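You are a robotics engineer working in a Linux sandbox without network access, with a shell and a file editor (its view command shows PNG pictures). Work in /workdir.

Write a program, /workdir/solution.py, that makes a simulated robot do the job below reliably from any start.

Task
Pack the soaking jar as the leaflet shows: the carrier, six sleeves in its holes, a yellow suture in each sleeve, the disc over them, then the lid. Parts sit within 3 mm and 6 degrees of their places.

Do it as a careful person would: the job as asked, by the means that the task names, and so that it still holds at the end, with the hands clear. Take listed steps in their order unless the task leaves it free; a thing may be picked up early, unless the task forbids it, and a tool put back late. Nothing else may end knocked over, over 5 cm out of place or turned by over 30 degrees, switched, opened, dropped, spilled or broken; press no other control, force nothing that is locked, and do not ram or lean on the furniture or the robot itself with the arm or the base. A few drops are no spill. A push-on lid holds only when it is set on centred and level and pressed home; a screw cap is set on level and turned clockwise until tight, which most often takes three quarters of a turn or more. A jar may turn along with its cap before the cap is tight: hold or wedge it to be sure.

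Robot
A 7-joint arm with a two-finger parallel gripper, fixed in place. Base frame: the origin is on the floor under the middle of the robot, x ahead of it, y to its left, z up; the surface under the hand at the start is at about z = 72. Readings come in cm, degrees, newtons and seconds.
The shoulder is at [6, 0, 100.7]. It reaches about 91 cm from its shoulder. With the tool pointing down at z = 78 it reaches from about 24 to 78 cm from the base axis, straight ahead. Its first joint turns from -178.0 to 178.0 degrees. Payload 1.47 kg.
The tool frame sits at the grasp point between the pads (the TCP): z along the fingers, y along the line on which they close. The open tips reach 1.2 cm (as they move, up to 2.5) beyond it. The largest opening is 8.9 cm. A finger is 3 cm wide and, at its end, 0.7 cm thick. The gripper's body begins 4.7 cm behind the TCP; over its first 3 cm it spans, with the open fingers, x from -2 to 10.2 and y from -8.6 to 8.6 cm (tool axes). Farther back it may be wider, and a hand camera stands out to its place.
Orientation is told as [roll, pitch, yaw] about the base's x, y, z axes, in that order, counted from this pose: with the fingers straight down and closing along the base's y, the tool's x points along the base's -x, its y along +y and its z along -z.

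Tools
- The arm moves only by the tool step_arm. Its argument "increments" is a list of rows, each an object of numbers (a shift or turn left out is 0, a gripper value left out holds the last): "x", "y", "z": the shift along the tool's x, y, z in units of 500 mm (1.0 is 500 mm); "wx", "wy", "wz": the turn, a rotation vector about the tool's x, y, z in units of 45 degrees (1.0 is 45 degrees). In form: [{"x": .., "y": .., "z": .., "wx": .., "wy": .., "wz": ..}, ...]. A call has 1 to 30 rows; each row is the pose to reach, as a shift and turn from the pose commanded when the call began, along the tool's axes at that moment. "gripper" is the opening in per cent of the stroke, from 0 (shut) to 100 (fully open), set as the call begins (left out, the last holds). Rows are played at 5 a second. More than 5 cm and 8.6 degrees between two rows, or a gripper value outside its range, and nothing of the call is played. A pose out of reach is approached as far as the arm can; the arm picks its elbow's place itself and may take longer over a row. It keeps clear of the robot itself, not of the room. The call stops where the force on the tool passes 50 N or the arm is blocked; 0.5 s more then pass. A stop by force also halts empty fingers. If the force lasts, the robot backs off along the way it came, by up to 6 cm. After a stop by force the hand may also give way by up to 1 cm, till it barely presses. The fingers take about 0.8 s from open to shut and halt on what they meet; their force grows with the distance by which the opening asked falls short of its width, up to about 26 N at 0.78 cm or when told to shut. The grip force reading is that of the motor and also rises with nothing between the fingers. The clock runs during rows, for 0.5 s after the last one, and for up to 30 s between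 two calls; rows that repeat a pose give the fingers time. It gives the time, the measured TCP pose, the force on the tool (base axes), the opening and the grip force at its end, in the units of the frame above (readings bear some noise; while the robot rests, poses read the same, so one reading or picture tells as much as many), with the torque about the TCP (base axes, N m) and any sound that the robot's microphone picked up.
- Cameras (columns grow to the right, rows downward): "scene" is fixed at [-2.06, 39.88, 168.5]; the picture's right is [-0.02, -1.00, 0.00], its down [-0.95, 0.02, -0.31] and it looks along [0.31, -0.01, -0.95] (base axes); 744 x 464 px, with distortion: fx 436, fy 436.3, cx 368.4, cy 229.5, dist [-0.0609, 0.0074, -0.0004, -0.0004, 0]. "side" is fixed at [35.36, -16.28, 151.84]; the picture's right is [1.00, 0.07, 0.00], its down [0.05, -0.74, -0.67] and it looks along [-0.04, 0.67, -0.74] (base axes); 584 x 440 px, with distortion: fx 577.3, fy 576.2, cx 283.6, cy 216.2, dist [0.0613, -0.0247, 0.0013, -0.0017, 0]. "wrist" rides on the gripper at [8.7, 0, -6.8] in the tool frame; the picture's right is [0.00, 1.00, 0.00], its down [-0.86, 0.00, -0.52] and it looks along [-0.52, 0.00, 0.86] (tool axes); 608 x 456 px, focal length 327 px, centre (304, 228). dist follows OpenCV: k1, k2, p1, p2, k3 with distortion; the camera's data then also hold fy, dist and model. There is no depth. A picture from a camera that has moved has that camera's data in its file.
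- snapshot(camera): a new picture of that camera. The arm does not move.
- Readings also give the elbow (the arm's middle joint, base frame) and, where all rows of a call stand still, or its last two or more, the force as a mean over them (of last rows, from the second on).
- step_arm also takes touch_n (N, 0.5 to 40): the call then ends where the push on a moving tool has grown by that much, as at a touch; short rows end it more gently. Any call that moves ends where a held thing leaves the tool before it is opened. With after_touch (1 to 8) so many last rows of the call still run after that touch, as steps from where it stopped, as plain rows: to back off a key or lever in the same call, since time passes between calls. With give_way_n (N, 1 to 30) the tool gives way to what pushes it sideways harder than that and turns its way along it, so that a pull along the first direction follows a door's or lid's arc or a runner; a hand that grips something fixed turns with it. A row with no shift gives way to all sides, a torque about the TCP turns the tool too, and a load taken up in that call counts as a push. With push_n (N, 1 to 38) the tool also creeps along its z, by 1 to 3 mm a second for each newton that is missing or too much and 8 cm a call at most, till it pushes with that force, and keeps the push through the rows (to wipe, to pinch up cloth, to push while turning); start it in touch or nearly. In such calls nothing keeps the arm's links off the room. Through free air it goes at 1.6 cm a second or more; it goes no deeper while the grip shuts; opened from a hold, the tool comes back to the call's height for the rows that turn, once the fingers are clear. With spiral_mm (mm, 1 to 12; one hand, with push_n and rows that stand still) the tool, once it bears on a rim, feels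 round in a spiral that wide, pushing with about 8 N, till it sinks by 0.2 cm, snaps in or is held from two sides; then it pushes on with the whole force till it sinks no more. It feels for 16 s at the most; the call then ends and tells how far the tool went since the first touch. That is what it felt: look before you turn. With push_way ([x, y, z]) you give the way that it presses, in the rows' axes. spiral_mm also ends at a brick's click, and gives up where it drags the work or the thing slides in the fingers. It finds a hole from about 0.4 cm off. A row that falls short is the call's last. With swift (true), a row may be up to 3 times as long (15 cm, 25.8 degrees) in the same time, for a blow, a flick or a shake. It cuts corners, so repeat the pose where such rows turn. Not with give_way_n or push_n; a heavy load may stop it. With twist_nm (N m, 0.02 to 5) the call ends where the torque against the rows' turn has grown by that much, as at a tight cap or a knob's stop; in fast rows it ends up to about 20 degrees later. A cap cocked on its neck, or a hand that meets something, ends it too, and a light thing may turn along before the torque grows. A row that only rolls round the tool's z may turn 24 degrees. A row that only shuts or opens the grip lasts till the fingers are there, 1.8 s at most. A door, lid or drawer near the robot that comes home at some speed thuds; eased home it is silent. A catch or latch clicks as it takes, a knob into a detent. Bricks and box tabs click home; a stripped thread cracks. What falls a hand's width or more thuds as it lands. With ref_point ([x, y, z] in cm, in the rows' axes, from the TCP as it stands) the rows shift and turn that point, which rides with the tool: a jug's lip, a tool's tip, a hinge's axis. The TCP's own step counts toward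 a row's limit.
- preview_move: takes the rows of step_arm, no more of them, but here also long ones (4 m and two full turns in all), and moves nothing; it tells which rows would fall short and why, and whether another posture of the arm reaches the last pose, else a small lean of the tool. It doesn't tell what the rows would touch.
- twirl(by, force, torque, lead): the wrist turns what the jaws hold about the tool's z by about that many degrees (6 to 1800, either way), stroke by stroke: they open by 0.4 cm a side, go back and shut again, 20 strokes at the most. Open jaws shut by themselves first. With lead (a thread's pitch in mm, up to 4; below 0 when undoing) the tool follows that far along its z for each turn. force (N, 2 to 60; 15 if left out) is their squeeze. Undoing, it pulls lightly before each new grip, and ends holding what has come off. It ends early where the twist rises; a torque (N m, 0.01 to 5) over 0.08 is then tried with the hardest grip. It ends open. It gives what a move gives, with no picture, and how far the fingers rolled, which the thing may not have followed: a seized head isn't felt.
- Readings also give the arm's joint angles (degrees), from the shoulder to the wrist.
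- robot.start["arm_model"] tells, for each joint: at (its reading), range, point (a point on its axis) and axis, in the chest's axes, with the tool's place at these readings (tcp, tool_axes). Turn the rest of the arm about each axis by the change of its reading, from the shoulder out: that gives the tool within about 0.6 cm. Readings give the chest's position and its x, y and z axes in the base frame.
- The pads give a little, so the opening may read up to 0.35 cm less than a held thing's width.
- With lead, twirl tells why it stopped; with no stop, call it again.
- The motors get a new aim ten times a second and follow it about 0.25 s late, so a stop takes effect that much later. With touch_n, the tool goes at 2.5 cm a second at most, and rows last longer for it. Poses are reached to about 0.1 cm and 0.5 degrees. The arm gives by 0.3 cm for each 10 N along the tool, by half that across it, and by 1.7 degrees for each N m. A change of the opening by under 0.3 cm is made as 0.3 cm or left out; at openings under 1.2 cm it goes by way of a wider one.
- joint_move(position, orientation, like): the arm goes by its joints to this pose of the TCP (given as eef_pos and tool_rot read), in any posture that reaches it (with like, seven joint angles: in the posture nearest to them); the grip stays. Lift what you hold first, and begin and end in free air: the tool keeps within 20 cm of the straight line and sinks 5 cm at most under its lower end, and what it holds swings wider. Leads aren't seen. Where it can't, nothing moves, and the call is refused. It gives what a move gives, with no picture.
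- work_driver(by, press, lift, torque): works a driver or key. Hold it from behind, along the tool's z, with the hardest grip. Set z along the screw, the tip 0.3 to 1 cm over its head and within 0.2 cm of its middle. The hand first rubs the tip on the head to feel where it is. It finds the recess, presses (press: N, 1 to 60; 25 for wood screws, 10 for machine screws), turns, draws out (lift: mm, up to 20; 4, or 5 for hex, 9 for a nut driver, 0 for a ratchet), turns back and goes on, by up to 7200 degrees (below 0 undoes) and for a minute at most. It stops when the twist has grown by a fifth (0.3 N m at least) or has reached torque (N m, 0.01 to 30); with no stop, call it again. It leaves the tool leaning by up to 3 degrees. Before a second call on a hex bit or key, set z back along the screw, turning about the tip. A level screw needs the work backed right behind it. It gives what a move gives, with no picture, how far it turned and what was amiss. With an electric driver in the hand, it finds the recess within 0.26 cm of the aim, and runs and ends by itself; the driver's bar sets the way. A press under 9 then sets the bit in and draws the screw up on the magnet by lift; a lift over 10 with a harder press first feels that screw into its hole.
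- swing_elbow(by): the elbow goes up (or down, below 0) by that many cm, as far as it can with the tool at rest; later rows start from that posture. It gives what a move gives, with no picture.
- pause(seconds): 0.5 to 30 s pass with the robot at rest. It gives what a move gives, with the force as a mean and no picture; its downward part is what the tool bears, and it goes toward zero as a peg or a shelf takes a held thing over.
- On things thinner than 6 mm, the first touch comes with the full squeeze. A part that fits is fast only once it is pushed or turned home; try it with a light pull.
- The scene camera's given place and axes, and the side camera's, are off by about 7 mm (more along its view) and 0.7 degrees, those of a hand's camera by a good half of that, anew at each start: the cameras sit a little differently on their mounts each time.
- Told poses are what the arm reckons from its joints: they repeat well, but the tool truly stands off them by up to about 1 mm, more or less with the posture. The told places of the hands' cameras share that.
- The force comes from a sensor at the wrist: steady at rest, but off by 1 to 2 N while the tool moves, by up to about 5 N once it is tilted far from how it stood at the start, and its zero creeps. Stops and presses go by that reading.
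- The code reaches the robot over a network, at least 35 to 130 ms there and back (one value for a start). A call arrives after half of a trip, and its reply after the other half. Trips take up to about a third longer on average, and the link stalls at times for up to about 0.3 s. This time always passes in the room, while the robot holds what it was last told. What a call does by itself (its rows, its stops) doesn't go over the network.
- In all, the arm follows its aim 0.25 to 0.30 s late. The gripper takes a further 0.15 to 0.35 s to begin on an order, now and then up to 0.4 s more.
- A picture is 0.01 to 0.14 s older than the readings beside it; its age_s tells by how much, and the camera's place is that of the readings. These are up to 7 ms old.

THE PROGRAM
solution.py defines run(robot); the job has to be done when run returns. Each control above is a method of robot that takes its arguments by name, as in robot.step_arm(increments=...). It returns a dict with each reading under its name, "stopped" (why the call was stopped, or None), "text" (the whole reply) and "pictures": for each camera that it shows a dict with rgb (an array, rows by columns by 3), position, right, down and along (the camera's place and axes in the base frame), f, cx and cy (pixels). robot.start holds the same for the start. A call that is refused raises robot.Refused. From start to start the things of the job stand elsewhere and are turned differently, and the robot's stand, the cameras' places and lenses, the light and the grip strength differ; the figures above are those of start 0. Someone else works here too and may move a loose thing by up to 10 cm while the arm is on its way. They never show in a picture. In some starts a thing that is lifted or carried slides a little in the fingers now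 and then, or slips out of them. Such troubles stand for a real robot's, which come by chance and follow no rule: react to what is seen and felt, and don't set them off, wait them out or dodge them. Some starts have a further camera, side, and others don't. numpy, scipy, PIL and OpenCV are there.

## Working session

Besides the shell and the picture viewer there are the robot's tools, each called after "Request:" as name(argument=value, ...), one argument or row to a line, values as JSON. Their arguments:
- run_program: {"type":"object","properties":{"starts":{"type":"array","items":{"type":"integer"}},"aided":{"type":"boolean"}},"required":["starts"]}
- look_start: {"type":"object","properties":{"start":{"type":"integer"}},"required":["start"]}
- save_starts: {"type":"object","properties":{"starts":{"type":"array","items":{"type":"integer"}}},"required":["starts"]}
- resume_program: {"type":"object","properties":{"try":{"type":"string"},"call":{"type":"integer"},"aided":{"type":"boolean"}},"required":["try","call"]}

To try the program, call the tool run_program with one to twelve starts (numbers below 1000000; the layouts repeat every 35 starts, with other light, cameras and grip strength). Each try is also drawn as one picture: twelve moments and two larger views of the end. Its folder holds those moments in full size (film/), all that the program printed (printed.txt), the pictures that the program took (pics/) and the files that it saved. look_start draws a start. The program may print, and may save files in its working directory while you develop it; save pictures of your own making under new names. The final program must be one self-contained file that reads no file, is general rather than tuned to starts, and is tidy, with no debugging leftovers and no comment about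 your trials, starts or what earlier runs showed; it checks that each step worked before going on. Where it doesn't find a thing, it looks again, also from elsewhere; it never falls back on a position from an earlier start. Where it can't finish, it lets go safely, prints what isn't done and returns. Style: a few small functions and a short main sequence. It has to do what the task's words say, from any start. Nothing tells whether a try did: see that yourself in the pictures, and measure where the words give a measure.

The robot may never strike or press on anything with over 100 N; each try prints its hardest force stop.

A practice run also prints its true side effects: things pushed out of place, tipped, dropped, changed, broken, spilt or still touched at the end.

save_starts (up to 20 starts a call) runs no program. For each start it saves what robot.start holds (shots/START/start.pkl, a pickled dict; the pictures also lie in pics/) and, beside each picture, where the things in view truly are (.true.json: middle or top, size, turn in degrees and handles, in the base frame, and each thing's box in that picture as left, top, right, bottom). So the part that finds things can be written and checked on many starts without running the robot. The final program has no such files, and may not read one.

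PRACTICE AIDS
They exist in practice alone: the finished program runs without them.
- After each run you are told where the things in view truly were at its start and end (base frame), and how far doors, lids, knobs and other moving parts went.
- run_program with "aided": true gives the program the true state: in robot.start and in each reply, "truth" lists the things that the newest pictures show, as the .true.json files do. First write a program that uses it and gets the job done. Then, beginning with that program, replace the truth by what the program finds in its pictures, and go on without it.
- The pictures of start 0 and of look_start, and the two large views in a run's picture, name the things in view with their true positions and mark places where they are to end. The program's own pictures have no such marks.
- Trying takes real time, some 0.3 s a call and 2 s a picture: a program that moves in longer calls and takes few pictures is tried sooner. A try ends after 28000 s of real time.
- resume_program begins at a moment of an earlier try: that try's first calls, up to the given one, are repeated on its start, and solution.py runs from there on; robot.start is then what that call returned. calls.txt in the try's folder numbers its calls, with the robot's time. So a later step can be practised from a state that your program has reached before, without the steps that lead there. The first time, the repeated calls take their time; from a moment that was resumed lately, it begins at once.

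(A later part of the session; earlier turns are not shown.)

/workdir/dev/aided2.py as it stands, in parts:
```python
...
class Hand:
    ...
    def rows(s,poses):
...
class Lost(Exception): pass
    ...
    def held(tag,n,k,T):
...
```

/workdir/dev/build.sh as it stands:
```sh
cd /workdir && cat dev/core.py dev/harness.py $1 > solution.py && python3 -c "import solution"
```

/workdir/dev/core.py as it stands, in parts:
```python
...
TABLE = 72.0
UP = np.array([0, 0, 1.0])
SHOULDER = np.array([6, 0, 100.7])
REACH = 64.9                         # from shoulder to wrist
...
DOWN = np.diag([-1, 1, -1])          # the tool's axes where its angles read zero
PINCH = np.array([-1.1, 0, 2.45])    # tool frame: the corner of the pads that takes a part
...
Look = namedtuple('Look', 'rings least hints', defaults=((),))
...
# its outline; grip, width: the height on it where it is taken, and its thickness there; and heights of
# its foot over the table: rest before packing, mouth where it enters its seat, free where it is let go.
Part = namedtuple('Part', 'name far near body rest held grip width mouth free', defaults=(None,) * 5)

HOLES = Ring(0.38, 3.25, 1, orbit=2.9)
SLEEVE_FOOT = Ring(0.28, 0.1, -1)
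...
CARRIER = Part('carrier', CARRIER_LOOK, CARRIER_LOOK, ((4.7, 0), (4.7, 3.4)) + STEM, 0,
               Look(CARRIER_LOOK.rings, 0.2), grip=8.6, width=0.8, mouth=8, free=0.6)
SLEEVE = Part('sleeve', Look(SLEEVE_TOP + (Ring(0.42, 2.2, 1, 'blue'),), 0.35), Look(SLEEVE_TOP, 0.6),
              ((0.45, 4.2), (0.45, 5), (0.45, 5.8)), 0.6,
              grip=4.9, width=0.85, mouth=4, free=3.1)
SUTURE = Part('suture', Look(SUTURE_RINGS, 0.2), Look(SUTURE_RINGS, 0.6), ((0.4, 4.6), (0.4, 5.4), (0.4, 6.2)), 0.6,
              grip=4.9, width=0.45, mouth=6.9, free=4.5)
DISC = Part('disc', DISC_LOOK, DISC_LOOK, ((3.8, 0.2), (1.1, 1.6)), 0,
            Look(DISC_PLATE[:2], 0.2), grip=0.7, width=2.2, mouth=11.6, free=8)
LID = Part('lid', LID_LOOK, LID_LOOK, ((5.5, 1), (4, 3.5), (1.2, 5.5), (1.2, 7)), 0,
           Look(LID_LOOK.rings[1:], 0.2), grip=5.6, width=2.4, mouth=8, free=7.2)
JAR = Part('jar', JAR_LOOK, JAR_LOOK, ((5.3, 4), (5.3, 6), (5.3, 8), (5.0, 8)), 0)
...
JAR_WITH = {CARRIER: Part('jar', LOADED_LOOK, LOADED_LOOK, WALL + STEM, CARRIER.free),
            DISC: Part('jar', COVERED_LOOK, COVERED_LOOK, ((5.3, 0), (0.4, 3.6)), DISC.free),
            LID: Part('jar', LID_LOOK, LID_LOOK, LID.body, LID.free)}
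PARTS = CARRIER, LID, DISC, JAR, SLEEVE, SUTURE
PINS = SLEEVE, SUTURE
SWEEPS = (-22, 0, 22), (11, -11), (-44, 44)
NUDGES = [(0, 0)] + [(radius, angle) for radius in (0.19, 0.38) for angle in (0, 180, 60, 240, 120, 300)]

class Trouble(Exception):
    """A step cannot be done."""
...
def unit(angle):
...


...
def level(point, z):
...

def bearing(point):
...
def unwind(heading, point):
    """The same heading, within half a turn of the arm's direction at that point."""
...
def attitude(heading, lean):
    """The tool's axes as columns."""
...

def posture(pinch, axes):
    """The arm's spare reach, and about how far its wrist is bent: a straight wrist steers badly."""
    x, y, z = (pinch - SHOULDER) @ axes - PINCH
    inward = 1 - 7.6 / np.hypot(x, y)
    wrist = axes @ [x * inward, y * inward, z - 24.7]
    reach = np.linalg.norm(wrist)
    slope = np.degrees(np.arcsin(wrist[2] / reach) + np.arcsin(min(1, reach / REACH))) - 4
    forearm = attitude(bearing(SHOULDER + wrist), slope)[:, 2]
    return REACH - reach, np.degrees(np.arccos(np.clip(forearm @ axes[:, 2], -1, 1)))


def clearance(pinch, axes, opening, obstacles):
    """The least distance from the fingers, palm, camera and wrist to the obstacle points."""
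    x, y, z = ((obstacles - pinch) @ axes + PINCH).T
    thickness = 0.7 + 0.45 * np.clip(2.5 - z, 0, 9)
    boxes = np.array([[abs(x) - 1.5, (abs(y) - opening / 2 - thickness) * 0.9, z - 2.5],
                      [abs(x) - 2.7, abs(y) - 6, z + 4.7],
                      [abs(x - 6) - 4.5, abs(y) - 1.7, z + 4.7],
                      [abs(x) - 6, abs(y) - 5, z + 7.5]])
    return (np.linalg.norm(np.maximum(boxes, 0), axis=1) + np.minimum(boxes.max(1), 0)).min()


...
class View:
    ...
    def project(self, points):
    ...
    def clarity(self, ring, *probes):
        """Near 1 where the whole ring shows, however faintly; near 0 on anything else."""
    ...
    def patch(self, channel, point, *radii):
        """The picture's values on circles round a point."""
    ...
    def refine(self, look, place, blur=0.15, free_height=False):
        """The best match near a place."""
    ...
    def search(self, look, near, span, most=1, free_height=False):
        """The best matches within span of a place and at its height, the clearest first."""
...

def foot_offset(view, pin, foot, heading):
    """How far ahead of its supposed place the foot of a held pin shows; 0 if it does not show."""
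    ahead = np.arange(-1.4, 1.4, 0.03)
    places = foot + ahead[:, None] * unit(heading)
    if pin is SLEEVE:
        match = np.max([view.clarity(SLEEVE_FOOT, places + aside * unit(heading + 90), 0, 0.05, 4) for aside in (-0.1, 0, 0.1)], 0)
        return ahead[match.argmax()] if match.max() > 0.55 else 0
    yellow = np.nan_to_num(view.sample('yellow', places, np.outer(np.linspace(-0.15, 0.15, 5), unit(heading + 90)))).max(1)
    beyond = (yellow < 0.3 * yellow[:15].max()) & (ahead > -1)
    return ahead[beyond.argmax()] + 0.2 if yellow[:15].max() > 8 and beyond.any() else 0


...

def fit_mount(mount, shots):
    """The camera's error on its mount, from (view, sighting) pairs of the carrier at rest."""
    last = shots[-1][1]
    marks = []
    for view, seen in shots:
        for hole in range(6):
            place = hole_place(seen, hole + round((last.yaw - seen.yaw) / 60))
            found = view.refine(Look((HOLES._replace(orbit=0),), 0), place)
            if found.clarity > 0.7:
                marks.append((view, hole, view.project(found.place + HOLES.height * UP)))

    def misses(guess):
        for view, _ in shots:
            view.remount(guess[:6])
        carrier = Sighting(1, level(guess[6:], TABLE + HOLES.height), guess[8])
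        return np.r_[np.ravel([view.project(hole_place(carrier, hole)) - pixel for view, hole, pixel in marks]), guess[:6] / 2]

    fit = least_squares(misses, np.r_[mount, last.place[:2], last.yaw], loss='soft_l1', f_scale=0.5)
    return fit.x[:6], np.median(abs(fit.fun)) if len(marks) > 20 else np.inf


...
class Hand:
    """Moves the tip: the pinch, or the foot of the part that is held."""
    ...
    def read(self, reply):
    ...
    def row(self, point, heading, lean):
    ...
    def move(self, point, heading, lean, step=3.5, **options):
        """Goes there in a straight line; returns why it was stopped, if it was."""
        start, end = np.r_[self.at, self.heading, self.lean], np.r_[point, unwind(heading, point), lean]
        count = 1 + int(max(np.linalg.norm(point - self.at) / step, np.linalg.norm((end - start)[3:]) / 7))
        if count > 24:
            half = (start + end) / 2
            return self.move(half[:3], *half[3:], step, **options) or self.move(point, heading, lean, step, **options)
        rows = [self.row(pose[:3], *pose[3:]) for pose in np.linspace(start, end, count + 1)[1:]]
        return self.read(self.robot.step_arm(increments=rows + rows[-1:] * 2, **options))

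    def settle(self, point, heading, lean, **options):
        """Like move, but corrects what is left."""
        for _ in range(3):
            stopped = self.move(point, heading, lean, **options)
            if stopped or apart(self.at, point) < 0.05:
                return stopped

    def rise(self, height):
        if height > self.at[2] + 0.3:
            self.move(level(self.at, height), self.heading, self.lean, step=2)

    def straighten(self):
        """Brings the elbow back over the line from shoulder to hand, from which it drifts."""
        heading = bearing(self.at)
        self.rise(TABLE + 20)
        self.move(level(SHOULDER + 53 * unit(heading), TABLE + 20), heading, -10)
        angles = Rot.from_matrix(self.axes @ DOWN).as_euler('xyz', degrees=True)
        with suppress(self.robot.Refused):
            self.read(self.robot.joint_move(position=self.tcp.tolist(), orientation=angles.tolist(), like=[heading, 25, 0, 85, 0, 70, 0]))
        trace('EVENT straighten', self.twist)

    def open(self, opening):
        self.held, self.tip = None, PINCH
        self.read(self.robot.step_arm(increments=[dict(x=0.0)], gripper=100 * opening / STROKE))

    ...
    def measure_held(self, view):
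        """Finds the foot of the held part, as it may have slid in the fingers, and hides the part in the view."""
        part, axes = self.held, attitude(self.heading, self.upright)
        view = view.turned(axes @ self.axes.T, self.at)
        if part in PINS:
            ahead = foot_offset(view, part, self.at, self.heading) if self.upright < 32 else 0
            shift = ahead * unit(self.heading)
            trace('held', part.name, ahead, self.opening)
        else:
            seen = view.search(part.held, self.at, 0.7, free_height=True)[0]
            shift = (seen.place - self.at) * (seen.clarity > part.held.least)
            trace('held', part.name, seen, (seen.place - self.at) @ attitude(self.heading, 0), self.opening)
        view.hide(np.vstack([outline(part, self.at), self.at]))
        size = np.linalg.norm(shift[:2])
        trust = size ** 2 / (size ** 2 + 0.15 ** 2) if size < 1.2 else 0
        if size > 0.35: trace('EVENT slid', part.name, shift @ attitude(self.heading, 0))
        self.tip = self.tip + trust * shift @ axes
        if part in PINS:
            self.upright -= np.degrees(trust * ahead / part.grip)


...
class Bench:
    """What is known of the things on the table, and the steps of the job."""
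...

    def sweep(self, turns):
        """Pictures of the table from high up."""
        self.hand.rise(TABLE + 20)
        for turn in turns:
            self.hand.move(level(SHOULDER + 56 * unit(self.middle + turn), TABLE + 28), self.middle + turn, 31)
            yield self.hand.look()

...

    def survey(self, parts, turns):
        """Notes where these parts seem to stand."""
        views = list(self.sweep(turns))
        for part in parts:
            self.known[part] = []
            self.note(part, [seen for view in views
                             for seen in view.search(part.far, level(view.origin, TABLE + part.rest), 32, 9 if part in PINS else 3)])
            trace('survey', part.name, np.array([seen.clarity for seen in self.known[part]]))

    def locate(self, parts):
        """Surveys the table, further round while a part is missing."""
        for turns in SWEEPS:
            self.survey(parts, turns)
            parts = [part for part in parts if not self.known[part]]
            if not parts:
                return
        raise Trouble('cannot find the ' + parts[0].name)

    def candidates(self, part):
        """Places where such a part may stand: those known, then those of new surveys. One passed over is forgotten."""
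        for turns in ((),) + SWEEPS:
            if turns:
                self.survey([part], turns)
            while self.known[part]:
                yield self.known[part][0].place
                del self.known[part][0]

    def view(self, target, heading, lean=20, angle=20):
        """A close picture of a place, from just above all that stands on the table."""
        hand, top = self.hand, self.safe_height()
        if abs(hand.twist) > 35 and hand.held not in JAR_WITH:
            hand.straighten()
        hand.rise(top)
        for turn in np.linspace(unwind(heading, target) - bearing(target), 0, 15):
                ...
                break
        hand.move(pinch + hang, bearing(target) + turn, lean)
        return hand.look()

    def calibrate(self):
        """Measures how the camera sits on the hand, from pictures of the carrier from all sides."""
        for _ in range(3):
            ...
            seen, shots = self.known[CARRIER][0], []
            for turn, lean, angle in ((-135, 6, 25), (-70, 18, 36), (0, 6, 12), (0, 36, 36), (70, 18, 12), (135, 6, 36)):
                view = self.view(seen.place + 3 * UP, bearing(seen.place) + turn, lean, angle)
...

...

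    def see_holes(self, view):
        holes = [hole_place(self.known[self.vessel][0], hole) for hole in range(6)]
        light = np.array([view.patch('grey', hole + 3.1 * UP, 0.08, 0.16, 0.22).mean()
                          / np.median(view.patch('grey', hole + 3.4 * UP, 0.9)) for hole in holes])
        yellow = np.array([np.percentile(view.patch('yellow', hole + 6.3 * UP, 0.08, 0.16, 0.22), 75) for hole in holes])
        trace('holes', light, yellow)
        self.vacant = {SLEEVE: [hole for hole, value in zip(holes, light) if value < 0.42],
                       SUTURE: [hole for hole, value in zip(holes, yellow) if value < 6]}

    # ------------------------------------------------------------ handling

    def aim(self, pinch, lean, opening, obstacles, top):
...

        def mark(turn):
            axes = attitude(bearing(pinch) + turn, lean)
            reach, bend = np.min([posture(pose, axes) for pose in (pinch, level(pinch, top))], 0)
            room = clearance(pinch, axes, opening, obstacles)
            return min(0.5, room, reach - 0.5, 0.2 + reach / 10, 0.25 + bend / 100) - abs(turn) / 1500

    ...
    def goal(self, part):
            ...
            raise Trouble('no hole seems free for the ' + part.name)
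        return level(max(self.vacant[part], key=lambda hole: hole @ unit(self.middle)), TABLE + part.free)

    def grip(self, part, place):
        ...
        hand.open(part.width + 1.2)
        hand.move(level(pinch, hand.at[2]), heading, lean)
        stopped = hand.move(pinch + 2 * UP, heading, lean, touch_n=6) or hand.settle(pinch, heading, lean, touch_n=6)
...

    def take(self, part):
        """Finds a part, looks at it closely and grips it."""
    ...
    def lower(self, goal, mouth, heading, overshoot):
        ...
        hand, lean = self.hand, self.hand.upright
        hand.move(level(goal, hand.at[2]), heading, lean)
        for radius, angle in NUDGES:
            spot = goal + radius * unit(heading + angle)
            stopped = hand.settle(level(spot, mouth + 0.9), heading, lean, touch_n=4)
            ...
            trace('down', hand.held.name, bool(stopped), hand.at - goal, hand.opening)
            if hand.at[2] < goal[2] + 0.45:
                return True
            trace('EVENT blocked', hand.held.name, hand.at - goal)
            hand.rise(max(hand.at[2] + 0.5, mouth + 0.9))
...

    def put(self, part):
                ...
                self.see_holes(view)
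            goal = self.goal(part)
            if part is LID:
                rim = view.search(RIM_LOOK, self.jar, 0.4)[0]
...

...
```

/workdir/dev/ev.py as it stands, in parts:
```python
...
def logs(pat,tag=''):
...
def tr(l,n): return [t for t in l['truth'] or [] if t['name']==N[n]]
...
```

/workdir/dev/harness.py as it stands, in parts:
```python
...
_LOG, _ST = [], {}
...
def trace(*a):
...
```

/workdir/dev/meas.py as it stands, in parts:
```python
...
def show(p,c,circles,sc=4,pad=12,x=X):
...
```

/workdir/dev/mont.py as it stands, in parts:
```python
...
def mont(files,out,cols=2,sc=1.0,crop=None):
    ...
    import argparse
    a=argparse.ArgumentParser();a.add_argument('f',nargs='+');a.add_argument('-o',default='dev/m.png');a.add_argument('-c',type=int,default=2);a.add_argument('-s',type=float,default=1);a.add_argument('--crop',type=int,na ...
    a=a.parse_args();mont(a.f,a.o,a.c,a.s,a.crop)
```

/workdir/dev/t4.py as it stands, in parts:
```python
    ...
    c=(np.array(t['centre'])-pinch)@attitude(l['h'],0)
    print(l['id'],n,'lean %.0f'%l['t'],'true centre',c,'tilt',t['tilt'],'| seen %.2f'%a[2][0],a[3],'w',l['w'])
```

```bash
cd /workdir; cat > dev/t9.py <<'E'
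from ev import *
from mont import mont
import core; core.trace=lambda *a:None
ims=[]
for l in logs('015_*','held suture'):
    at=l['p']+l['R']@l['tip']
    t=[t for t in tr(l,'suture') if t['centre'][2]>83]
    n=[x for x in l['notes'] if x[0]=='held'][0]
    if not t: print(l['id'],'none'); continue
    t=t[0]
    if abs(n[2])>.3 or n[2]==0 or l['id'] in('015_22#46',):
        print(l['id'],'%.2f'%n[2],'lean %.0f'%l['t'],{k:v for k,v in t.items() if k not in('name','box','size')},(np.array(t['centre'])-l['p'])@l['R'], l['tip'])
        im=l['pic']['rgb'][:,:,::-1].copy()[216:456,214:394]; im=cv2.resize(im,None,fx=1.5,fy=1.5,interpolation=cv2.INTER_CUBIC)
        cv2.putText(im,l['id'][4:]+' %.2f'%n[2],(4,18),0,.6,(0,0,255),2); ims.append(im)
mont(ims,'dev/m.png',6)
E
python3 dev/t9.py; sed -n '/#44 /,/#50 /p' runs/015_start22/out.txt | grep -v -E "above|down|blocked" | cut -c1-150
```

```text
015_11#49 0.00 lean 20 {'centre': [44.0, 52.5, 87.7], 'yaw': 14.0, 'tilt': 16, 'foot_top_z': [84.7, 90.8]} [-2.29 -0.04  3.89] [-3.97 -0.    6.42]
015_12#46 0.30 lean 20 {'centre': [37.4, 52.3, 88.0], 'yaw': -160.0, 'tilt': 1, 'foot_top_z': [84.9, 91.1]} [-1.51 -0.09  4.16] [-2.78 -0.    7.02]
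015_13#49 0.00 lean 20 {'centre': [22.0, 64.6, 87.8], 'yaw': -105.0, 'tilt': 18, 'foot_top_z': [84.7, 90.8]} [-2.06  0.02  3.91] [-3.91  0.    6.4 ]
015_14#51 0.00 lean 20 {'centre': [43.6, 57.3, 87.8], 'yaw': 15.0, 'tilt': 12, 'foot_top_z': [84.7, 90.9]} [-2.05  0.04  3.96] [-3.98  0.    6.44]
015_18#40 0.33 lean 20 {'centre': [29.7, 48.3, 87.8], 'yaw': -8.0, 'tilt': 1, 'foot_top_z': [84.7, 90.9]} [-1.7   0.07  4.12] [-2.86 -0.    7.  ]
015_18#49 -0.78 lean 20 {'centre': [41.6, 49.0, 87.9], 'yaw': 50.0, 'tilt': 3, 'foot_top_z': [84.8, 91.0]} [-1.84 -0.01  4.1 ] [-2.85 -0.    7.05]
015_22#46 0.06 lean 20 {'centre': [34.9, 58.1, 87.9], 'yaw': -7.0, 'tilt': 3, 'foot_top_z': [84.8, 91.0]} [-1.7  -0.04  4.15] [-2.83  0.    7.02]
015_23#34 0.00 lean 7 {'centre': [35.2, 46.8, 90.6], 'yaw': -134.0, 'tilt': 28, 'foot_top_z': [87.7, 93.5]} [-2.07 -0.04  4.01] [-3.81 -0.    6.59]
015_24#34 0.00 lean 20 {'centre': [41.7, 59.4, 87.8], 'yaw': -116.0, 'tilt': 15, 'foot_top_z': [84.7, 90.9]} [-2.08  0.08  4.02] [-3.76  0.    6.62]
015_24#43 0.00 lean 20 {'centre': [40.5, 60.2, 87.9], 'yaw': -72.0, 'tilt': 14, 'foot_top_z': [84.8, 91.0]} [-2.07  0.03  3.94] [-3.78 -0.    6.55]
015_24#49 0.00 lean 20 {'centre': [38.5, 63.9, 87.8], 'yaw': -120.0, 'tilt': 18, 'foot_top_z': [84.8, 90.9]} [-2.1   0.06  4.  ] [-4.01 -0.    6.47]
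015_25#41 0.39 lean 20 {'centre': [34.9, 43.2, 88.0], 'yaw': 72.0, 'tilt': 2, 'foot_top_z': [84.9, 91.1]} [-1.58  0.04  4.14] [-2.85  0.    7.04]
 482.4 #44 c236 jar <0.99 [29.42 60.54 72.6 ] 13.3> [ 0.02 -0.05  0.  ] [0.99 0.84 0.17 0.84 0.57]
 482.4 #44 c236 holes [0.89 0.88 0.85 0.8  0.82 0.79] [24.94 28.27 31.31  0.    0.   27.83]
 482.4 #44 c236 done suture 2
 482.4 #44 c236 plan [ 0.44 97.98 21.  ]
 487.5 #45 c238 take suture <0.99 [36.25 39.95 72.6 ] -0.5> [ 0.11 -0.03  0.  ]
 487.5 #45 c238 plan [ 0.44 97.86 21.  ]
 496.4 #45 c242 at suture None [-0.   -0.05 -0.01]
 497.9 #45 c243 gripped suture 0.45
 503.8 #45 c245 EVENT straighten 116.40
 508.2 #46 c247 held suture 0.06 0.45
 508.2 #46 c247 jar <0.99 [29.4  60.56 72.6 ] 13.1> [-0.02  0.02  0.  ] [0.99 0.72 0.27 0.89 0.18]
 508.2 #46 c247 holes [0.82 0.9  0.81 0.81 0.77 0.81] [18.11 28.46 13.58  0.    0.    2.96]
 577.1 #46 c288 EVENT straighten 0.60
 580.6 #47 c290 jar <0.99 [29.42 60.52 72.6 ] 13.6> [ 0.02 -0.05  0.  ] [0.99 0.92 0.18 0.87 0.49]
 580.6 #47 c290 holes [0.82 0.84 0.81 0.8  0.83 0.79] [28.07 42.56 26.26  0.    0.   38.45]
 580.6 #47 c290 done suture 2
 580.6 #47 c290 plan [ 0.44 93.21 21.  ]
 586.0 #48 c292 take suture <0.97 [39.83 31.69 72.6 ] 1.1> [ 0.06 -0.03  0.  ]
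 586.0 #48 c292 plan [ 0.44 93.13 21.  ]
 595.0 #48 c296 at suture None [-0.02  0.04 -0.02]
 596.4 #48 c297 gripped suture 0.45
 597.8 #48 c298 EVENT stop stopped in row 4: the held thing left the tool; the commanded pose is  [39.81, 31.91, 86.94] [0.6, 0.4, 0.4]
 597.8 #48 c298 EVENT slip suture [39.83 31.74 79.37]
 601.7 #49 c301 jar <0.99 [29.48 60.53 72.6 ] 13.4> [0.05 0.02 0.  ] [0.99 0.84 0.14 0.89 0.6 ]
 601.7 #49 c301 holes [0.86 0.84 0.8  0.72 0.84 0.79] [39.15 45.94 39.12  0.    0.   26.45]
 601.7 #49 c301 done suture 2
 612.1 #52 c308 survey suture []
 620.9 #54 c312 survey suture [0.24]
 620.9 #54 c312 plan [ 0.44 93.49 21.  ]
 626.2 #55 c314 take suture <0.86 [39.53 31.63 72.6 ] -0.8> [-0.04 -0.22  0.  ]
 626.2 #55 c314 plan [ 0.44 93.33 21.  ]
 635.1 #55 c318 at suture None [0.03 0.   0.03]
 636.5 #55 c319 gripped suture 0.45
 644.2 #55 c322 EVENT straighten 1.30
 648.6 #56 c324 held suture -0.12 0.39
 648.6 #56 c324 jar <0.99 [29.4  60.52 72.6 ] 13.4> [-0.08 -0.02  0.  ] [0.99 0.71 0.19 0.77 0.24]
 648.6 #56 c324 holes [0.84 0.86 0.84 0.79 0.83 0.75] [14.93 19.91 15.09  0.    0.   11.6 ]
 664.5 #57 c333 jar <0.99 [29.45 60.53 72.6 ] 13.8> [0.04 0.01 0.  ] [0.99 0.8  0.09 0.9  0.52]
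 664.5 #57 c333 holes [0.79 0.84 0.82 0.92 0.81 0.69] [27.28 40.98 29.3  30.7   0.   31.84]
 664.5 #57 c333 done suture 1
 676.5 #60 c340 survey suture []
 683.8 #62 c344 survey suture []
 696.0 #64 c348 survey suture []
```

View /workdir/dev/m.png

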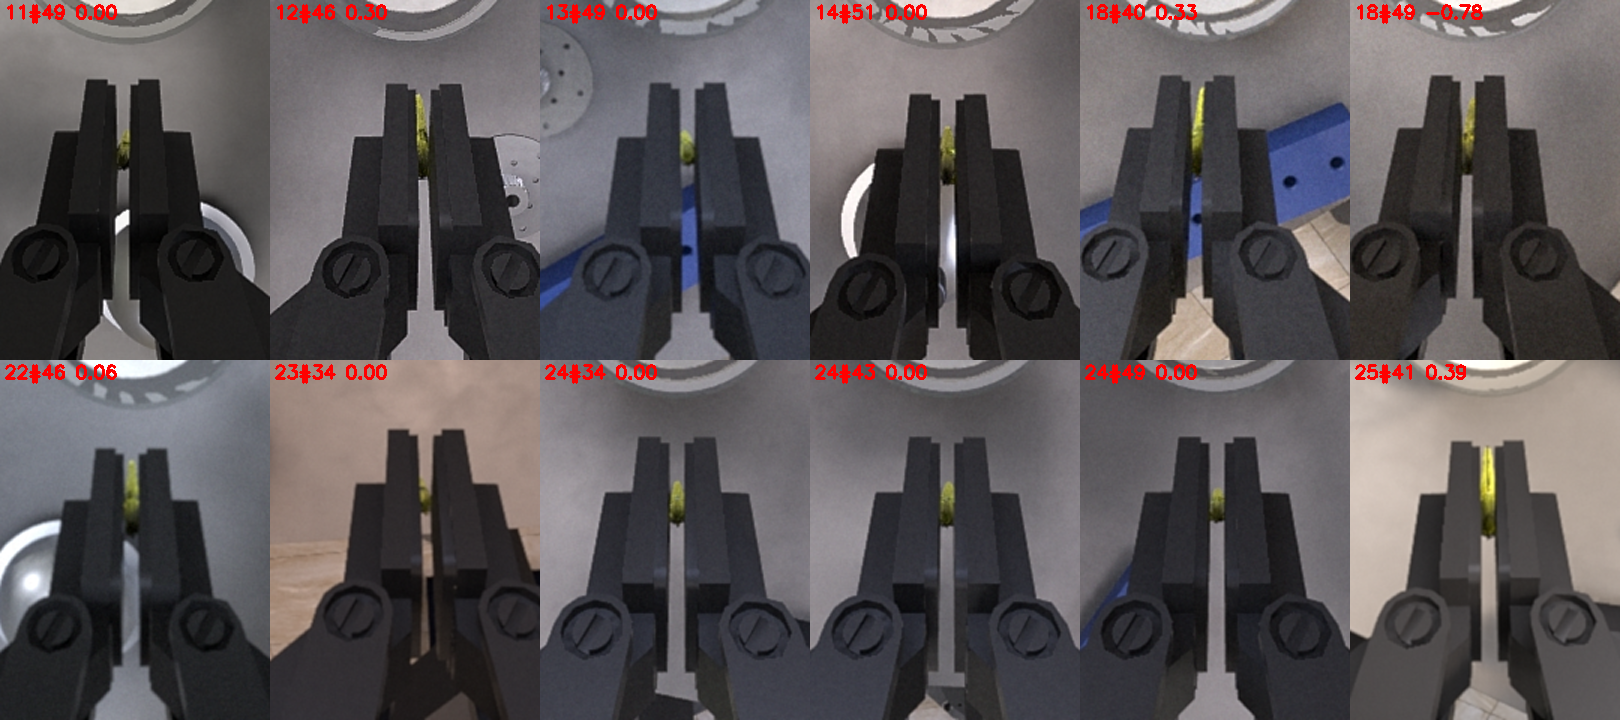

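```bash
cd /workdir; cat > dev/t9.py <<'E'
from ev import *
from mont import mont
import core; core.trace=lambda *a:None
ims=[]
for l in list(logs('015_*','take suture'))[::3]+[l for l in logs('015_start1[48]','take suture') if l['i'] in(50,48)]+[l for l in logs('015_start22','take suture') if l['i'] in(55,)]:
    n=[x for x in l['notes'] if x[0]=='take'][0]; v=view(l); place=n[2][1]
    c=v.project(place+2.2*UP).astype(int); im=l['pic']['rgb'][:,:,::-1][c[1]-25:c[1]+25,c[0]-25:c[0]+25]
    if im.shape[:2]!=(50,50): continue
    im=cv2.resize((255*(im/255)**.6).astype(np.uint8),None,fx=4,fy=4,interpolation=cv2.INTER_CUBIC)
    cv2.putText(im,l['id'][4:],(4,18),0,.6,(0,0,255),2); ims.append(im)
mont(ims,'dev/m.png',7)
for l in logs('015_start12'):
    if l['i']>=57:
        v=view(l); s=v.search(LID.far,level(v.origin,TABLE),32,3); print(l['id'],[(round(x.clarity,2),x.place) for x in s], v.project(np.array([51.5,20.6,73])), v.refine(LID.far,np.array([51.5,20.6,72])))
    if l['i']==62: cv2.imwrite('dev/m2.png',l['pic']['rgb'][:,:,::-1])
E
python3 dev/t9.py; grep survey runs/015_start12/out.txt
```

```text
015_12#57 [(np.float32(0.25), array([39.35, 51.19, 72.  ])), (np.float32(0.19), array([65.67, 18.19, 72.  ])), (np.float32(0.12), array([59.45, 57.34, 72.  ]))] [386.98 313.62] Sighting(clarity=np.float32(0.107022025), place=array([51.36, 20.68, 72.  ]), yaw=np.float64(4.175170172303127))
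015_12#58 [(np.float32(0.35), array([51.12, 21.13, 72.  ])), (np.float32(0.29), array([41.94, 48.66, 72.  ])), (np.float32(0.17), array([40.53, 49.31, 72.  ]))] [530.27 371.01] Sighting(clarity=np.float32(0.44751891), place=array([51.36, 20.52, 72.  ]), yaw=np.float64(0.19840633727185897))
015_12#59 [(np.float32(0.29), array([41.64, 48.08, 72.  ])), (np.float32(0.22), array([38.74, 51.17, 72.  ])), (np.float32(0.17), array([43.99, 46.82, 72.  ]))] [644.16 479.99] Sighting(clarity=np.float32(0.0), place=array([51.5, 20.6, 72. ]), yaw=np.float64(0.0))
015_12#60 [(np.float32(0.28), array([42.94, 46.9 , 72.  ])), (np.float32(0.26), array([41.5 , 49.14, 72.  ])), (np.float32(0.15), array([44.32, 47.75, 72.  ]))] [590.27 423.13] Sighting(clarity=np.float32(0.072138384), place=array([51.49, 20.59, 72.  ]), yaw=np.float64(0.014559050202795631))
015_12#61 [(np.float32(0.38), array([51.36, 20.61, 72.  ])), (np.float32(0.27), array([41.51, 49.53, 72.  ])), (np.float32(0.11), array([59.8 , 56.81, 72.  ]))] [461.67 334.41] Sighting(clarity=np.float32(0.38032395), place=array([51.36, 20.61, 72.  ]), yaw=np.float64(0.5693958255415873))
015_12#62 [(np.float32(0.16), array([87.22,  6.24, 72.  ])), (np.float32(0.15), array([66.22, 17.43, 72.  ])), (np.float32(0.09), array([69.23, 18.07, 72.  ]))] [232.59 310.99] Sighting(clarity=np.float32(0.1120526), place=array([51.42, 20.59, 72.  ]), yaw=np.float64(3.144867790145469))
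015_12#63 [(np.float32(0.19), array([-23.71,  74.8 ,  72.  ])), (np.float32(0.11), array([ 3.57, 54.54, 72.  ])), (np.float32(0.09), array([-19.25,  72.53,  72.  ]))] [697.03 619.08] Sighting(clarity=np.float32(0.0), place=array([51.5, 20.6, 72. ]), yaw=np.float64(0.0))
  10.5 #2 c6 survey carrier [0.94]
  59.8 #11 c29 survey carrier [0.93]
  59.8 #11 c29 survey lid [0.9]
  59.8 #11 c29 survey disc [0.75]
  59.8 #11 c29 survey jar [0.66]
  59.8 #11 c29 survey sleeve [0.79 0.77 0.76 0.76 0.74 0.73]
  59.8 #11 c29 survey suture [0.4  0.37 0.35 0.32 0.29 0.29]
 632.1 #59 c333 survey lid []
 638.2 #61 c337 survey lid []
 648.5 #63 c341 survey lid []
```

View /workdir/dev/m.png

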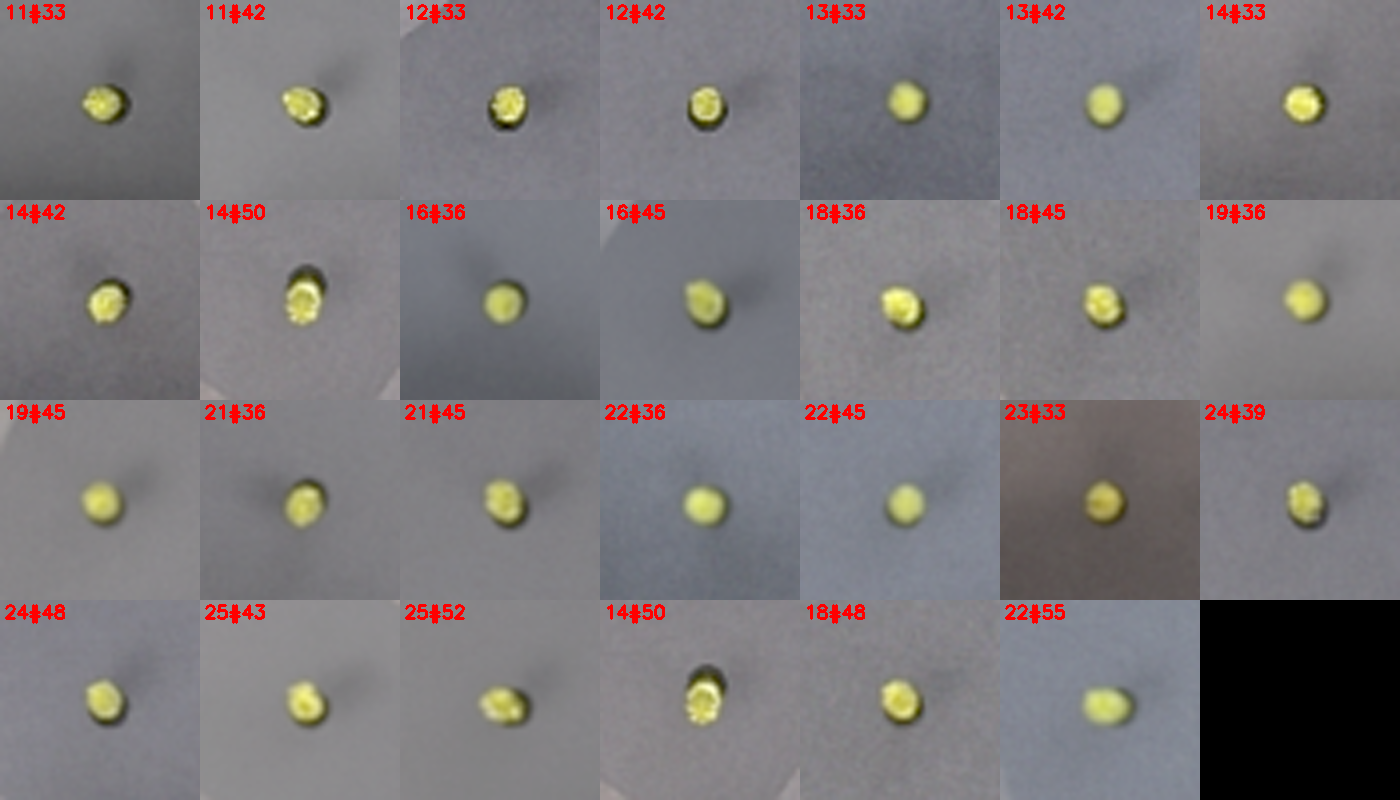

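View /workdir/dev/m2.png

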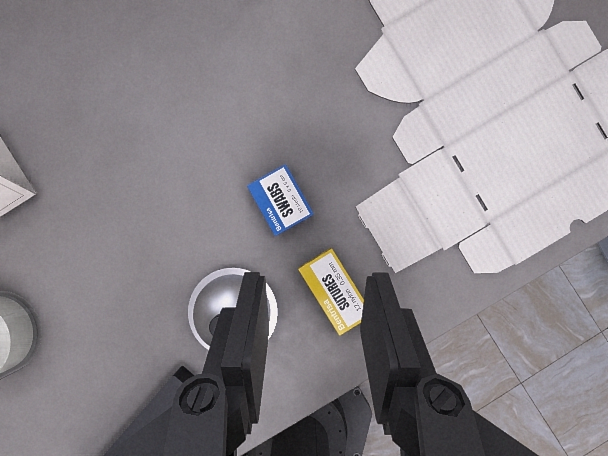

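```bash
cd /workdir; cat > dev/t10.py <<'E'
import sys
from ev import *
import collections
pat=sys.argv[1]
for kind in ('disc','lid','carrier','sleeve'):
  print(kind); rows=collections.defaultdict(list)
  for l in logs(pat,'held '+kind):
    n=[x for x in l['notes'] if x[0]=='held'][0]; dn=[x for x in l['notes'] if x[0]=='down']
    if not dn: continue
    A=attitude(l['h'],0)
    if kind=='sleeve':
        rows[l['id'].split('#')[0]].append('%.2f'%n[2]+('' if len(dn)==1 else str([(x[3]@A)[:2].round(2).tolist() for x in dn])))
    else: print(' ',l['id'],'%.2f'%n[2][0],n[3],'lean %.0f'%l['t'],[(x[3]@A).round(2).tolist() for x in dn])
  for k,v in rows.items(): print(' ',k,*v)
E
python3 dev/t10.py '015_*'
```

```text
disc
  015_11#52 0.20 [-0.01  0.04  0.04] lean 21 [[0.06, 0.0, -3.44], [0.15, -0.03, -3.53], [-0.17, -0.0, -0.04]]
  015_12#52 0.39 [ 0.12  0.07 -0.05] lean 21 [[0.05, -0.09, -0.02]]
  015_13#52 0.26 [ 0.    0.07 -0.06] lean 21 [[0.02, 0.05, 0.01]]
  015_16#52 0.19 [-0.04  0.04  0.14] lean 21 [[0.12, 0.02, 0.01]]
  015_19#52 0.24 [-0.    0.28  0.05] lean 21 [[0.0, 0.04, 0.07]]
  015_21#52 0.23 [-0.06 -0.09  0.04] lean 21 [[0.01, 0.06, -0.03]]
  015_24#52 0.30 [-0.04  0.01 -0.01] lean 33 [[0.05, -0.06, -3.41], [0.26, -0.08, -3.6], [-0.19, -0.03, -3.37], [0.12, -0.18, -3.61], [-0.04, 0.16, -3.6], [-0.04, -0.18, -0.0]]
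  015_25#56 0.25 [ 0.12 -0.06 -0.16] lean 21 [[0.05, -0.01, -0.09]]
lid
  015_11#61 0.25 [-0.28  0.01 -0.13] lean 21 [[0.0, -0.0, -0.11]]
  015_13#56 0.41 [0.01 0.03 0.09] lean 21 [[0.08, -0.04, -0.02]]
  015_16#57 0.34 [ 0.   -0.02  0.16] lean 21 [[0.04, 0.0, 0.0]]
  015_19#56 0.39 [0.04 0.15 0.09] lean 21 [[0.05, -0.04, 0.04]]
  015_21#57 0.39 [-0.04 -0.04  0.  ] lean 21 [[-0.09, -0.01, 0.0]]
  015_24#61 0.38 [0.06 0.01 0.15] lean 21 [[0.07, -0.06, 0.04]]
  015_25#60 0.29 [ 0.01 -0.11  0.25] lean 21 [[0.02, 0.04, 0.09]]
carrier
  015_11#13 0.45 [ 0.06  0.   -0.07] lean 21 [[-0.07, -0.01, -0.03]]
  015_12#13 0.50 [ 0.09  0.06 -0.04] lean 21 [[0.02, 0.03, -0.01]]
  015_13#13 0.50 [ 0.02  0.04 -0.01] lean 21 [[0.04, 0.02, -0.02]]
  015_14#13 0.49 [ 0.02  0.11 -0.  ] lean 21 [[-0.04, 0.05, -0.01]]
  015_16#13 0.49 [ 0.08 -0.   -0.01] lean 21 [[0.07, 0.04, 0.02]]
  015_18#13 0.49 [ 0.13  0.02 -0.16] lean 21 [[-0.01, 0.07, -0.06]]
  015_19#13 0.49 [ 0.05  0.16 -0.02] lean 21 [[0.05, -0.02, 0.03]]
  015_21#13 0.51 [-0.05 -0.06 -0.  ] lean 21 [[0.02, 0.03, 0.04]]
  015_22#13 0.50 [-0.02  0.02 -0.11] lean 21 [[-0.02, -0.03, -0.39]]
  015_23#13 0.42 [0.14 0.16 0.01] lean 21 [[-0.02, -0.03, 0.01]]
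  015_24#13 0.49 [ 0.03  0.06 -0.07] lean 21 [[0.05, 0.02, 0.01]]
  015_25#17 0.48 [ 0.17 -0.09 -0.16] lean 21 [[-0.02, 0.0, -0.09]]
sleeve
  015_11 0.04 0.01 -0.02 -0.02 -0.08 0.00
  015_12 0.04 -0.02 0.00 0.01 0.13 0.04
  015_13 -0.02 -0.05 -0.02 0.01 0.00 0.00
  015_14 -0.05 -0.08 -0.05 -0.08 0.00 0.00
  015_16 -0.05 -0.05 0.04 0.04 0.04 0.00
  015_18 -0.02[[-0.1, -0.07], [0.12, 0.02], [-0.13, 0.01], [0.11, -0.26], [-0.15, 0.13]] -0.02 -0.08 -0.02[[-0.03, 0.09], [0.19, -0.01], [-0.24, 0.04], [0.03, -0.2]] -0.14 -0.14
  015_19 0.07 0.04 0.04 -0.17 0.13 0.01
  015_21 -0.02 -0.08 -0.14 -0.08 0.04 -0.11
  015_22 0.01 -0.02 0.01 -0.05 0.10 0.04
  015_23 -0.08 -0.11 0.07 -0.02 0.04 0.00
  015_24 -0.05 -0.08 -0.08 0.00 0.00 0.00
  015_25 0.01 0.04 -0.08 -0.02 -0.14 -0.02
```

```bash
cd /workdir; cp dev/core.py dev/core_v3.py; python3 - <<'E'
import re
p='dev/core.py'; s=open(p).read()
def rep(a,b,n=1):
    global s
    assert s.count(a)==n,(a,s.count(a)); s=s.replace(a,b)
def between(a,b,new):
    global s
    i=s.index(a); j=s.index(b,i); s=s[:i]+new+s[j:]
rep("""# its foot over the table: rest before packing, mouth where it enters its seat, free where it is let go.
Part = namedtuple('Part', 'name far near body rest held grip width mouth free', defaults=(None,) * 5)""",
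"""# its foot over the table: rest before packing, mouth where it enters its seat, free where it is let go;
# play: the step by which it feels for its seat.
Part = namedtuple('Part', 'name far near body rest held grip width mouth free play', defaults=(None,) * 6)""")
rep("mouth=8, free=0.6)","mouth=8, free=0.6, play=0.25)")
rep("mouth=4, free=3.1)","mouth=4, free=3.1, play=0.18)")
rep("mouth=6.9, free=4.5)","mouth=6.9, free=3.1, play=0.28)")
rep("mouth=11.6, free=8)","mouth=11.6, free=8, play=0.18)")
rep("mouth=8, free=7.2)","mouth=8, free=7.2, play=0.18)")
rep("SWEEPS = (-22, 0, 22), (11, -11), (-44, 44)",
    "SWEEPS = ((-44, -22, 0, 22), 80), ((52, 30, 8, -14, -36), -80), ((-33, -11, 11, 33), 0)    # bearings, turn of the hand")
rep("for radius in (0.19, 0.38) for","for radius in (1, 2) for")
between("def posture(","def clearance(",'''def posture(pinch, axes):
    """The arm's spare reach, and its ease: it steers badly with a straight wrist or an upright upper arm."""
    x, y, z = (pinch - SHOULDER) @ axes - PINCH
    inward = 1 - 7.6 / np.hypot(x, y)
    wrist = axes @ [x * inward, y * inward, z - 24.7]
    reach = np.linalg.norm(wrist)
    spread, rise = np.degrees(np.arcsin([min(1, reach / REACH), wrist[2] / reach]))
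    forearm = attitude(bearing(SHOULDER + wrist), spread + rise - 4)[:, 2]
    bend = np.degrees(np.arccos(np.clip(forearm @ axes[:, 2], -1, 1)))
    return REACH - reach, np.clip(min(bend, 2 * (spread - rise - 7)) / 25, 0, 1)


''')
rep("reach, bend = np.min(","reach, ease = np.min(")
rep("0.25 + bend / 100)","0.25 + ease / 4)")
between("def foot_offset(","def fit_mount(",'''def foot_offset(view, foot, heading):
    """How far ahead of its supposed place the foot of a held sleeve shows; 0 if it does not show."""
    ahead = np.arange(-1.4, 1.4, 0.03)
    places = foot + ahead[:, None] * unit(heading)
    match = np.max([view.clarity(SLEEVE_FOOT, places + aside * unit(heading + 90), 0, 0.05, 4) for aside in (-0.1, 0, 0.1)], 0)
    return ahead[match.argmax()] if match.max() > 0.55 else 0


def hole_place(carrier, angle):
    """The carrier's hole that lies nearest to that direction from its middle."""
    return carrier.place + HOLES.orbit * unit(carrier.yaw + 60 * round((angle - carrier.yaw) / 60))


''')
rep("""        for hole in range(6):
            place = hole_place(seen, hole + round((last.yaw - seen.yaw) / 60))
            found = view.refine(Look((HOLES._replace(orbit=0),), 0), place)
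""","""        for hole in last.yaw + np.arange(0, 360, 60):
            found = view.refine(Look((HOLES._replace(orbit=0),), 0), hole_place(seen, hole))
""")
between('''        start, end = np.r_[self.at, self.heading, self.lean]''',"    def settle(",'''        for _ in range(3):
            start, end = np.r_[self.at, self.heading, self.lean], np.r_[point, unwind(heading, point), lean]
            count = 1 + int(max(np.linalg.norm(point - self.at) / step, np.linalg.norm((end - start)[3:]) / 7))
            rows = [self.row(pose[:3], *pose[3:]) for pose in np.linspace(start, end, count + 1)[1:29]]
            stopped = self.read(self.robot.step_arm(increments=rows + rows[-1:] * 2, **options))
            if stopped or len(rows) == count:
                return stopped

    def travel(self, point, heading, lean):
        """Goes to a pose through free air, and sees to it that the arm is not twisted there."""
        for attempt in range(3):
            if attempt or abs(self.twist) > 45:
                self.straighten(unwind(heading, point) - bearing(point))
            self.move(point, heading, lean)
            arrived = np.linalg.norm(self.at - point) < 1 and self.axes[:, 2] @ attitude(heading, lean)[:, 2] > 0.998
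            if arrived and (attempt or abs(self.twist) < 70):
                return
            trace('EVENT travel', arrived, self.twist, self.at - point)
        raise Trouble('the arm cannot reach far enough')

''')
between("    def straighten(self):","    def open(self",'''    def straighten(self, side):
        """Brings the elbow back over the line from shoulder to hand, from which it drifts."""
        self.rise(TABLE + 20)
        toward, turn = bearing(self.at), np.copysign(70, side)
        axes = attitude(toward + turn, self.lean)
        position = level(SHOULDER + 56 * unit(toward), TABLE + 21) - axes @ self.tip
        angles = Rot.from_matrix(axes @ DOWN).as_euler('xyz', degrees=True)
        was = self.twist
        with suppress(self.robot.Refused):
            self.read(self.robot.joint_move(position=position.tolist(), orientation=angles.tolist(),
                                            like=[toward, 20, 0, 100, 0, 60, -turn]))
        trace('EVENT straighten' if abs(self.twist) > 25 else 'straighten', was, self.twist)

''')
rep("ahead = foot_offset(view, part, self.at, self.heading) if self.upright < 32 else 0","ahead = foot_offset(view, self.at, self.heading) if part is SLEEVE and self.upright < 32 else 0")
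rep("""    def sweep(self, turns):
        \"\"\"Pictures of the table from high up.\"\"\"
        self.hand.rise(TABLE + 20)
        for turn in turns:
            self.hand.move(level(SHOULDER + 56 * unit(self.middle + turn), TABLE + 28), self.middle + turn, 31)
""","""    def sweep(self, bearings, turn):
        \"\"\"Pictures of the table from high up.\"\"\"
        self.hand.rise(TABLE + 20)
        for toward in self.middle + np.array(bearings):
            self.hand.travel(level(SHOULDER + 57 * unit(toward), TABLE + 26), toward + turn, 31)
""")
rep("def survey(self, parts, turns):","def survey(self, parts, sweep):")
rep("views = list(self.sweep(turns))","views = list(self.sweep(*sweep))")
rep("""        for turns in SWEEPS:
            self.survey(parts, turns)""","""        for sweep in SWEEPS:
            self.survey(parts, sweep)""")
rep("""        for turns in ((),) + SWEEPS:
            if turns:
                self.survey([part], turns)""","""        for sweep in (None,) + SWEEPS:
            if sweep:
                self.survey([part], sweep)""")
rep("""        if abs(hand.twist) > 35 and hand.held not in JAR_WITH:
            hand.straighten()
""","")
rep("hand.move(pinch + hang, bearing(target) + turn, lean)","hand.travel(pinch + hang, bearing(target) + turn, lean)")
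rep("((-135, 6, 25), (-70, 18, 36), (0, 6, 12), (0, 36, 36), (70, 18, 12), (135, 6, 36))","((135, 6, 36), (90, 36, 36), (50, 10, 12), (-50, 10, 36), (-90, 25, 12), (-135, 6, 25))")
between("    def see_holes(","    # ------------------------------------------------------------ handling",'''    def see_holes(self, view):
        """Notes which holes are dark, so lack a sleeve, and which show no yellow."""
        carrier, self.vacant = self.known[self.vessel][0], {SLEEVE: [], SUTURE: []}
        for angle in carrier.yaw + np.arange(0, 360, 60):
            hole = hole_place(carrier, angle)
            if view.patch('grey', hole + 3.1 * UP, 0.08, 0.16, 0.22).mean() < 0.42 * np.median(view.patch('grey', hole + 3.4 * UP, 0.9)):
                self.vacant[SLEEVE].append(angle)
            if np.percentile(view.patch('yellow', hole + 6.3 * UP, 0.08, 0.16, 0.22), 75) < 6:
                self.vacant[SUTURE].append(angle)

''')
rep("""        return level(max(self.vacant[part], key=lambda hole: hole @ unit(self.middle)), TABLE + part.free)
""","""        farthest = max(self.vacant[part], key=lambda angle: unit(angle) @ unit(self.middle))
        return level(hole_place(self.known[self.vessel][0], farthest), TABLE + part.free)
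""")
rep("hand.move(level(pinch, hand.at[2]), heading, lean)","hand.travel(level(pinch, hand.at[2]), heading, lean)")
rep("hand.move(level(goal, hand.at[2]), heading, lean)","hand.travel(level(goal, hand.at[2]), heading, lean)")
rep("spot = goal + radius * unit(heading + angle)","spot = goal + radius * hand.held.play * unit(heading + angle)")
rep("""            if hand.at[2] < goal[2] + 0.45:
                return True
""","""            if hand.at[2] < goal[2] - 0.45:
                break
            if hand.at[2] < goal[2] + 0.45 or hand.held is SUTURE and goal[2] + 1.4 < hand.at[2] < mouth - 1:
                return True
""")
rep("""            if part in PINS:
                self.see_holes(view)
            goal = self.goal(part)
""","""            goal = self.goal(part)
""")
open(p,'w').write(s)
E
cat > dev/x_elbow.py <<'E'

def _run(robot):
    h=Hand(robot)
    def p(r,tag=''): print(tag,r['time'], r['joint angles'], r['eef_pos'], r.get('stopped'))
    p(robot.start)
    h.straighten(-1); p(_ST['rep'],'str')
    h.travel(np.array([25,55,90.]),70,20); p(_ST['rep'],'tr')
E
sh dev/build.sh dev/x_elbow.py
```

```text
(no output)
```

Request:
resume_program(
  try="015_start23",
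  call=174,
)

```text
start 23: the program ran to its end; ended at 362 s after 3 calls; force stops 0; side effects: sj hank is still touched; picture: runs/016_start23/film.png
truly, at the start (base frame, cm): suture carrier middle [30.7, 45.5, 77.5], turned -44.0 degrees; needle sleeve middle [8.8, 61.0, 75.5], turned -46.0 degrees; needle sleeve middle [10.9, 58.8, 75.5], turned -46.0 degrees; needle sleeve middle [13.0, 56.7, 75.5], turned -46.0 degrees; needle sleeve middle [15.1, 54.5, 75.5], turned -46.0 degrees; needle sleeve middle [17.1, 52.3, 75.5], turned -46.0 degrees; needle sleeve middle [19.2, 50.2, 75.5], turned -46.0 degrees; suture hank middle [40.4, 33.9, 75.7], turned -52.0 degrees; suture hank middle [42.3, 31.6, 75.7], turned -52.0 degrees; suture hank middle [44.1, 29.2, 75.7], turned -52.0 degrees; suture hank middle [46.0, 26.8, 75.7], turned -52.0 degrees; suture hank middle [47.8, 24.5, 75.7], turned -52.0 degrees; suture hank middle [49.7, 22.1, 75.7], turned -52.0 degrees; hold-down disc middle [20.1, 74.2, 72.8], turned 79.0 degrees; glass soaking jar middle [27.4, 63.0, 76.0], turned 128.0 degrees; domed lid middle [49.9, 48.8, 75.5], turned 137.0 degrees
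truly, at the end (base frame, cm): suture carrier middle [27.3, 63.0, 78.1], turned -68.0 degrees; needle sleeve middle [24.4, 63.4, 76.0], turned 2.0 degrees; needle sleeve middle [30.1, 62.6, 76.0], turned -95.0 degrees; needle sleeve middle [25.5, 60.8, 76.0], turned -109.0 degrees; needle sleeve middle [28.4, 60.4, 76.0], turned -136.0 degrees; needle sleeve middle [29.1, 65.3, 76.0], turned 3.0 degrees; needle sleeve middle [26.2, 65.7, 76.0], turned -40.0 degrees; suture hank middle [40.4, 33.9, 75.7], turned -52.0 degrees; suture hank middle [42.3, 31.6, 75.7], turned -52.0 degrees; suture hank middle [44.1, 29.2, 75.7], turned -52.0 degrees; suture hank middle [24.8, 54.7, 88.2], turned -105.0 degrees; suture hank middle [47.8, 24.5, 75.7], turned -52.0 degrees; hold-down disc middle [20.1, 74.2, 72.8], turned 79.0 degrees; glass soaking jar middle [27.4, 63.0, 76.0], turned 128.0 degrees; domed lid middle [49.9, 48.8, 75.5], turned 137.0 degrees; sleeve block middle [14.0, 55.5, 73.4], turned -46.0 degrees
 350.8 [141.5, -45.4, -116.5, 121.2, -10.6, 44.4, -96.2] [46.26, 26.39, 80.2] None
 357.9 #-1 c2 EVENT straighten -98.80 -25.90
str 357.9 [68.8, 15.2, -25.9, 107.2, -31.3, 57.1, 97.1] [52.22, 31.43, 95.66] None
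tr 362.2 [70.7, 11.5, 0.4, 116.7, -0.6, 31.5, 1.5] [24.97, 55.19, 92.7] None
real 16 s, 0 pictures
```

```bash
cd /workdir; cat > dev/x_drop.py <<'E'

def _run(robot):
    b=Bench(robot); h=b.hand; rng=np.random.default_rng(int(robot.start['eef_pos'][0]*100))
    b.calibrate(); b.locate(PARTS); b.jar=b.known[JAR][0].place
    b.goal=lambda part: level(b.jar,75)
    for part in (SLEEVE,)*4+(SUTURE,)*3:
        b.take(part); lift=rng.uniform(3,8)
        h.move(h.at+lift*UP+np.r_[rng.normal(0,.15,2),0],h.heading,h.lean)
        h.held=None; r=h.row(h.at+5*UP,h.heading,h.lean)
        h.read(robot.step_arm(increments=[{k:v*f for k,v in r.items()} for f in (.2,.4,.6,.8,1)],gripper=15)); h.tip=PINCH
        trace('drop',part.name,lift)
    T={}
    for sw in SWEEPS[:2]:
        for v in b.sweep(*sw):
            trace('sweep')
            for t in _LOG[-1]['truth']:
                if t['name'] in('needle sleeve','suture hank'): T[tuple(t['centre'])]=t
    for c,t in T.items():
        if t.get('tilt',0)>20:
            print(t['name'],c,t['tilt'],t['yaw'],t['foot_top_z']); c=np.array(c)
            if c[2]<70 or c[2]>80: continue
            for turn,lean,angle in((50,20,20),(-50,25,5)):
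                b.view(c,bearing(c)+turn,lean,angle); trace('lying',t['name'],c)
E
sh dev/build.sh dev/x_drop.py
```

```text
(no output)
```

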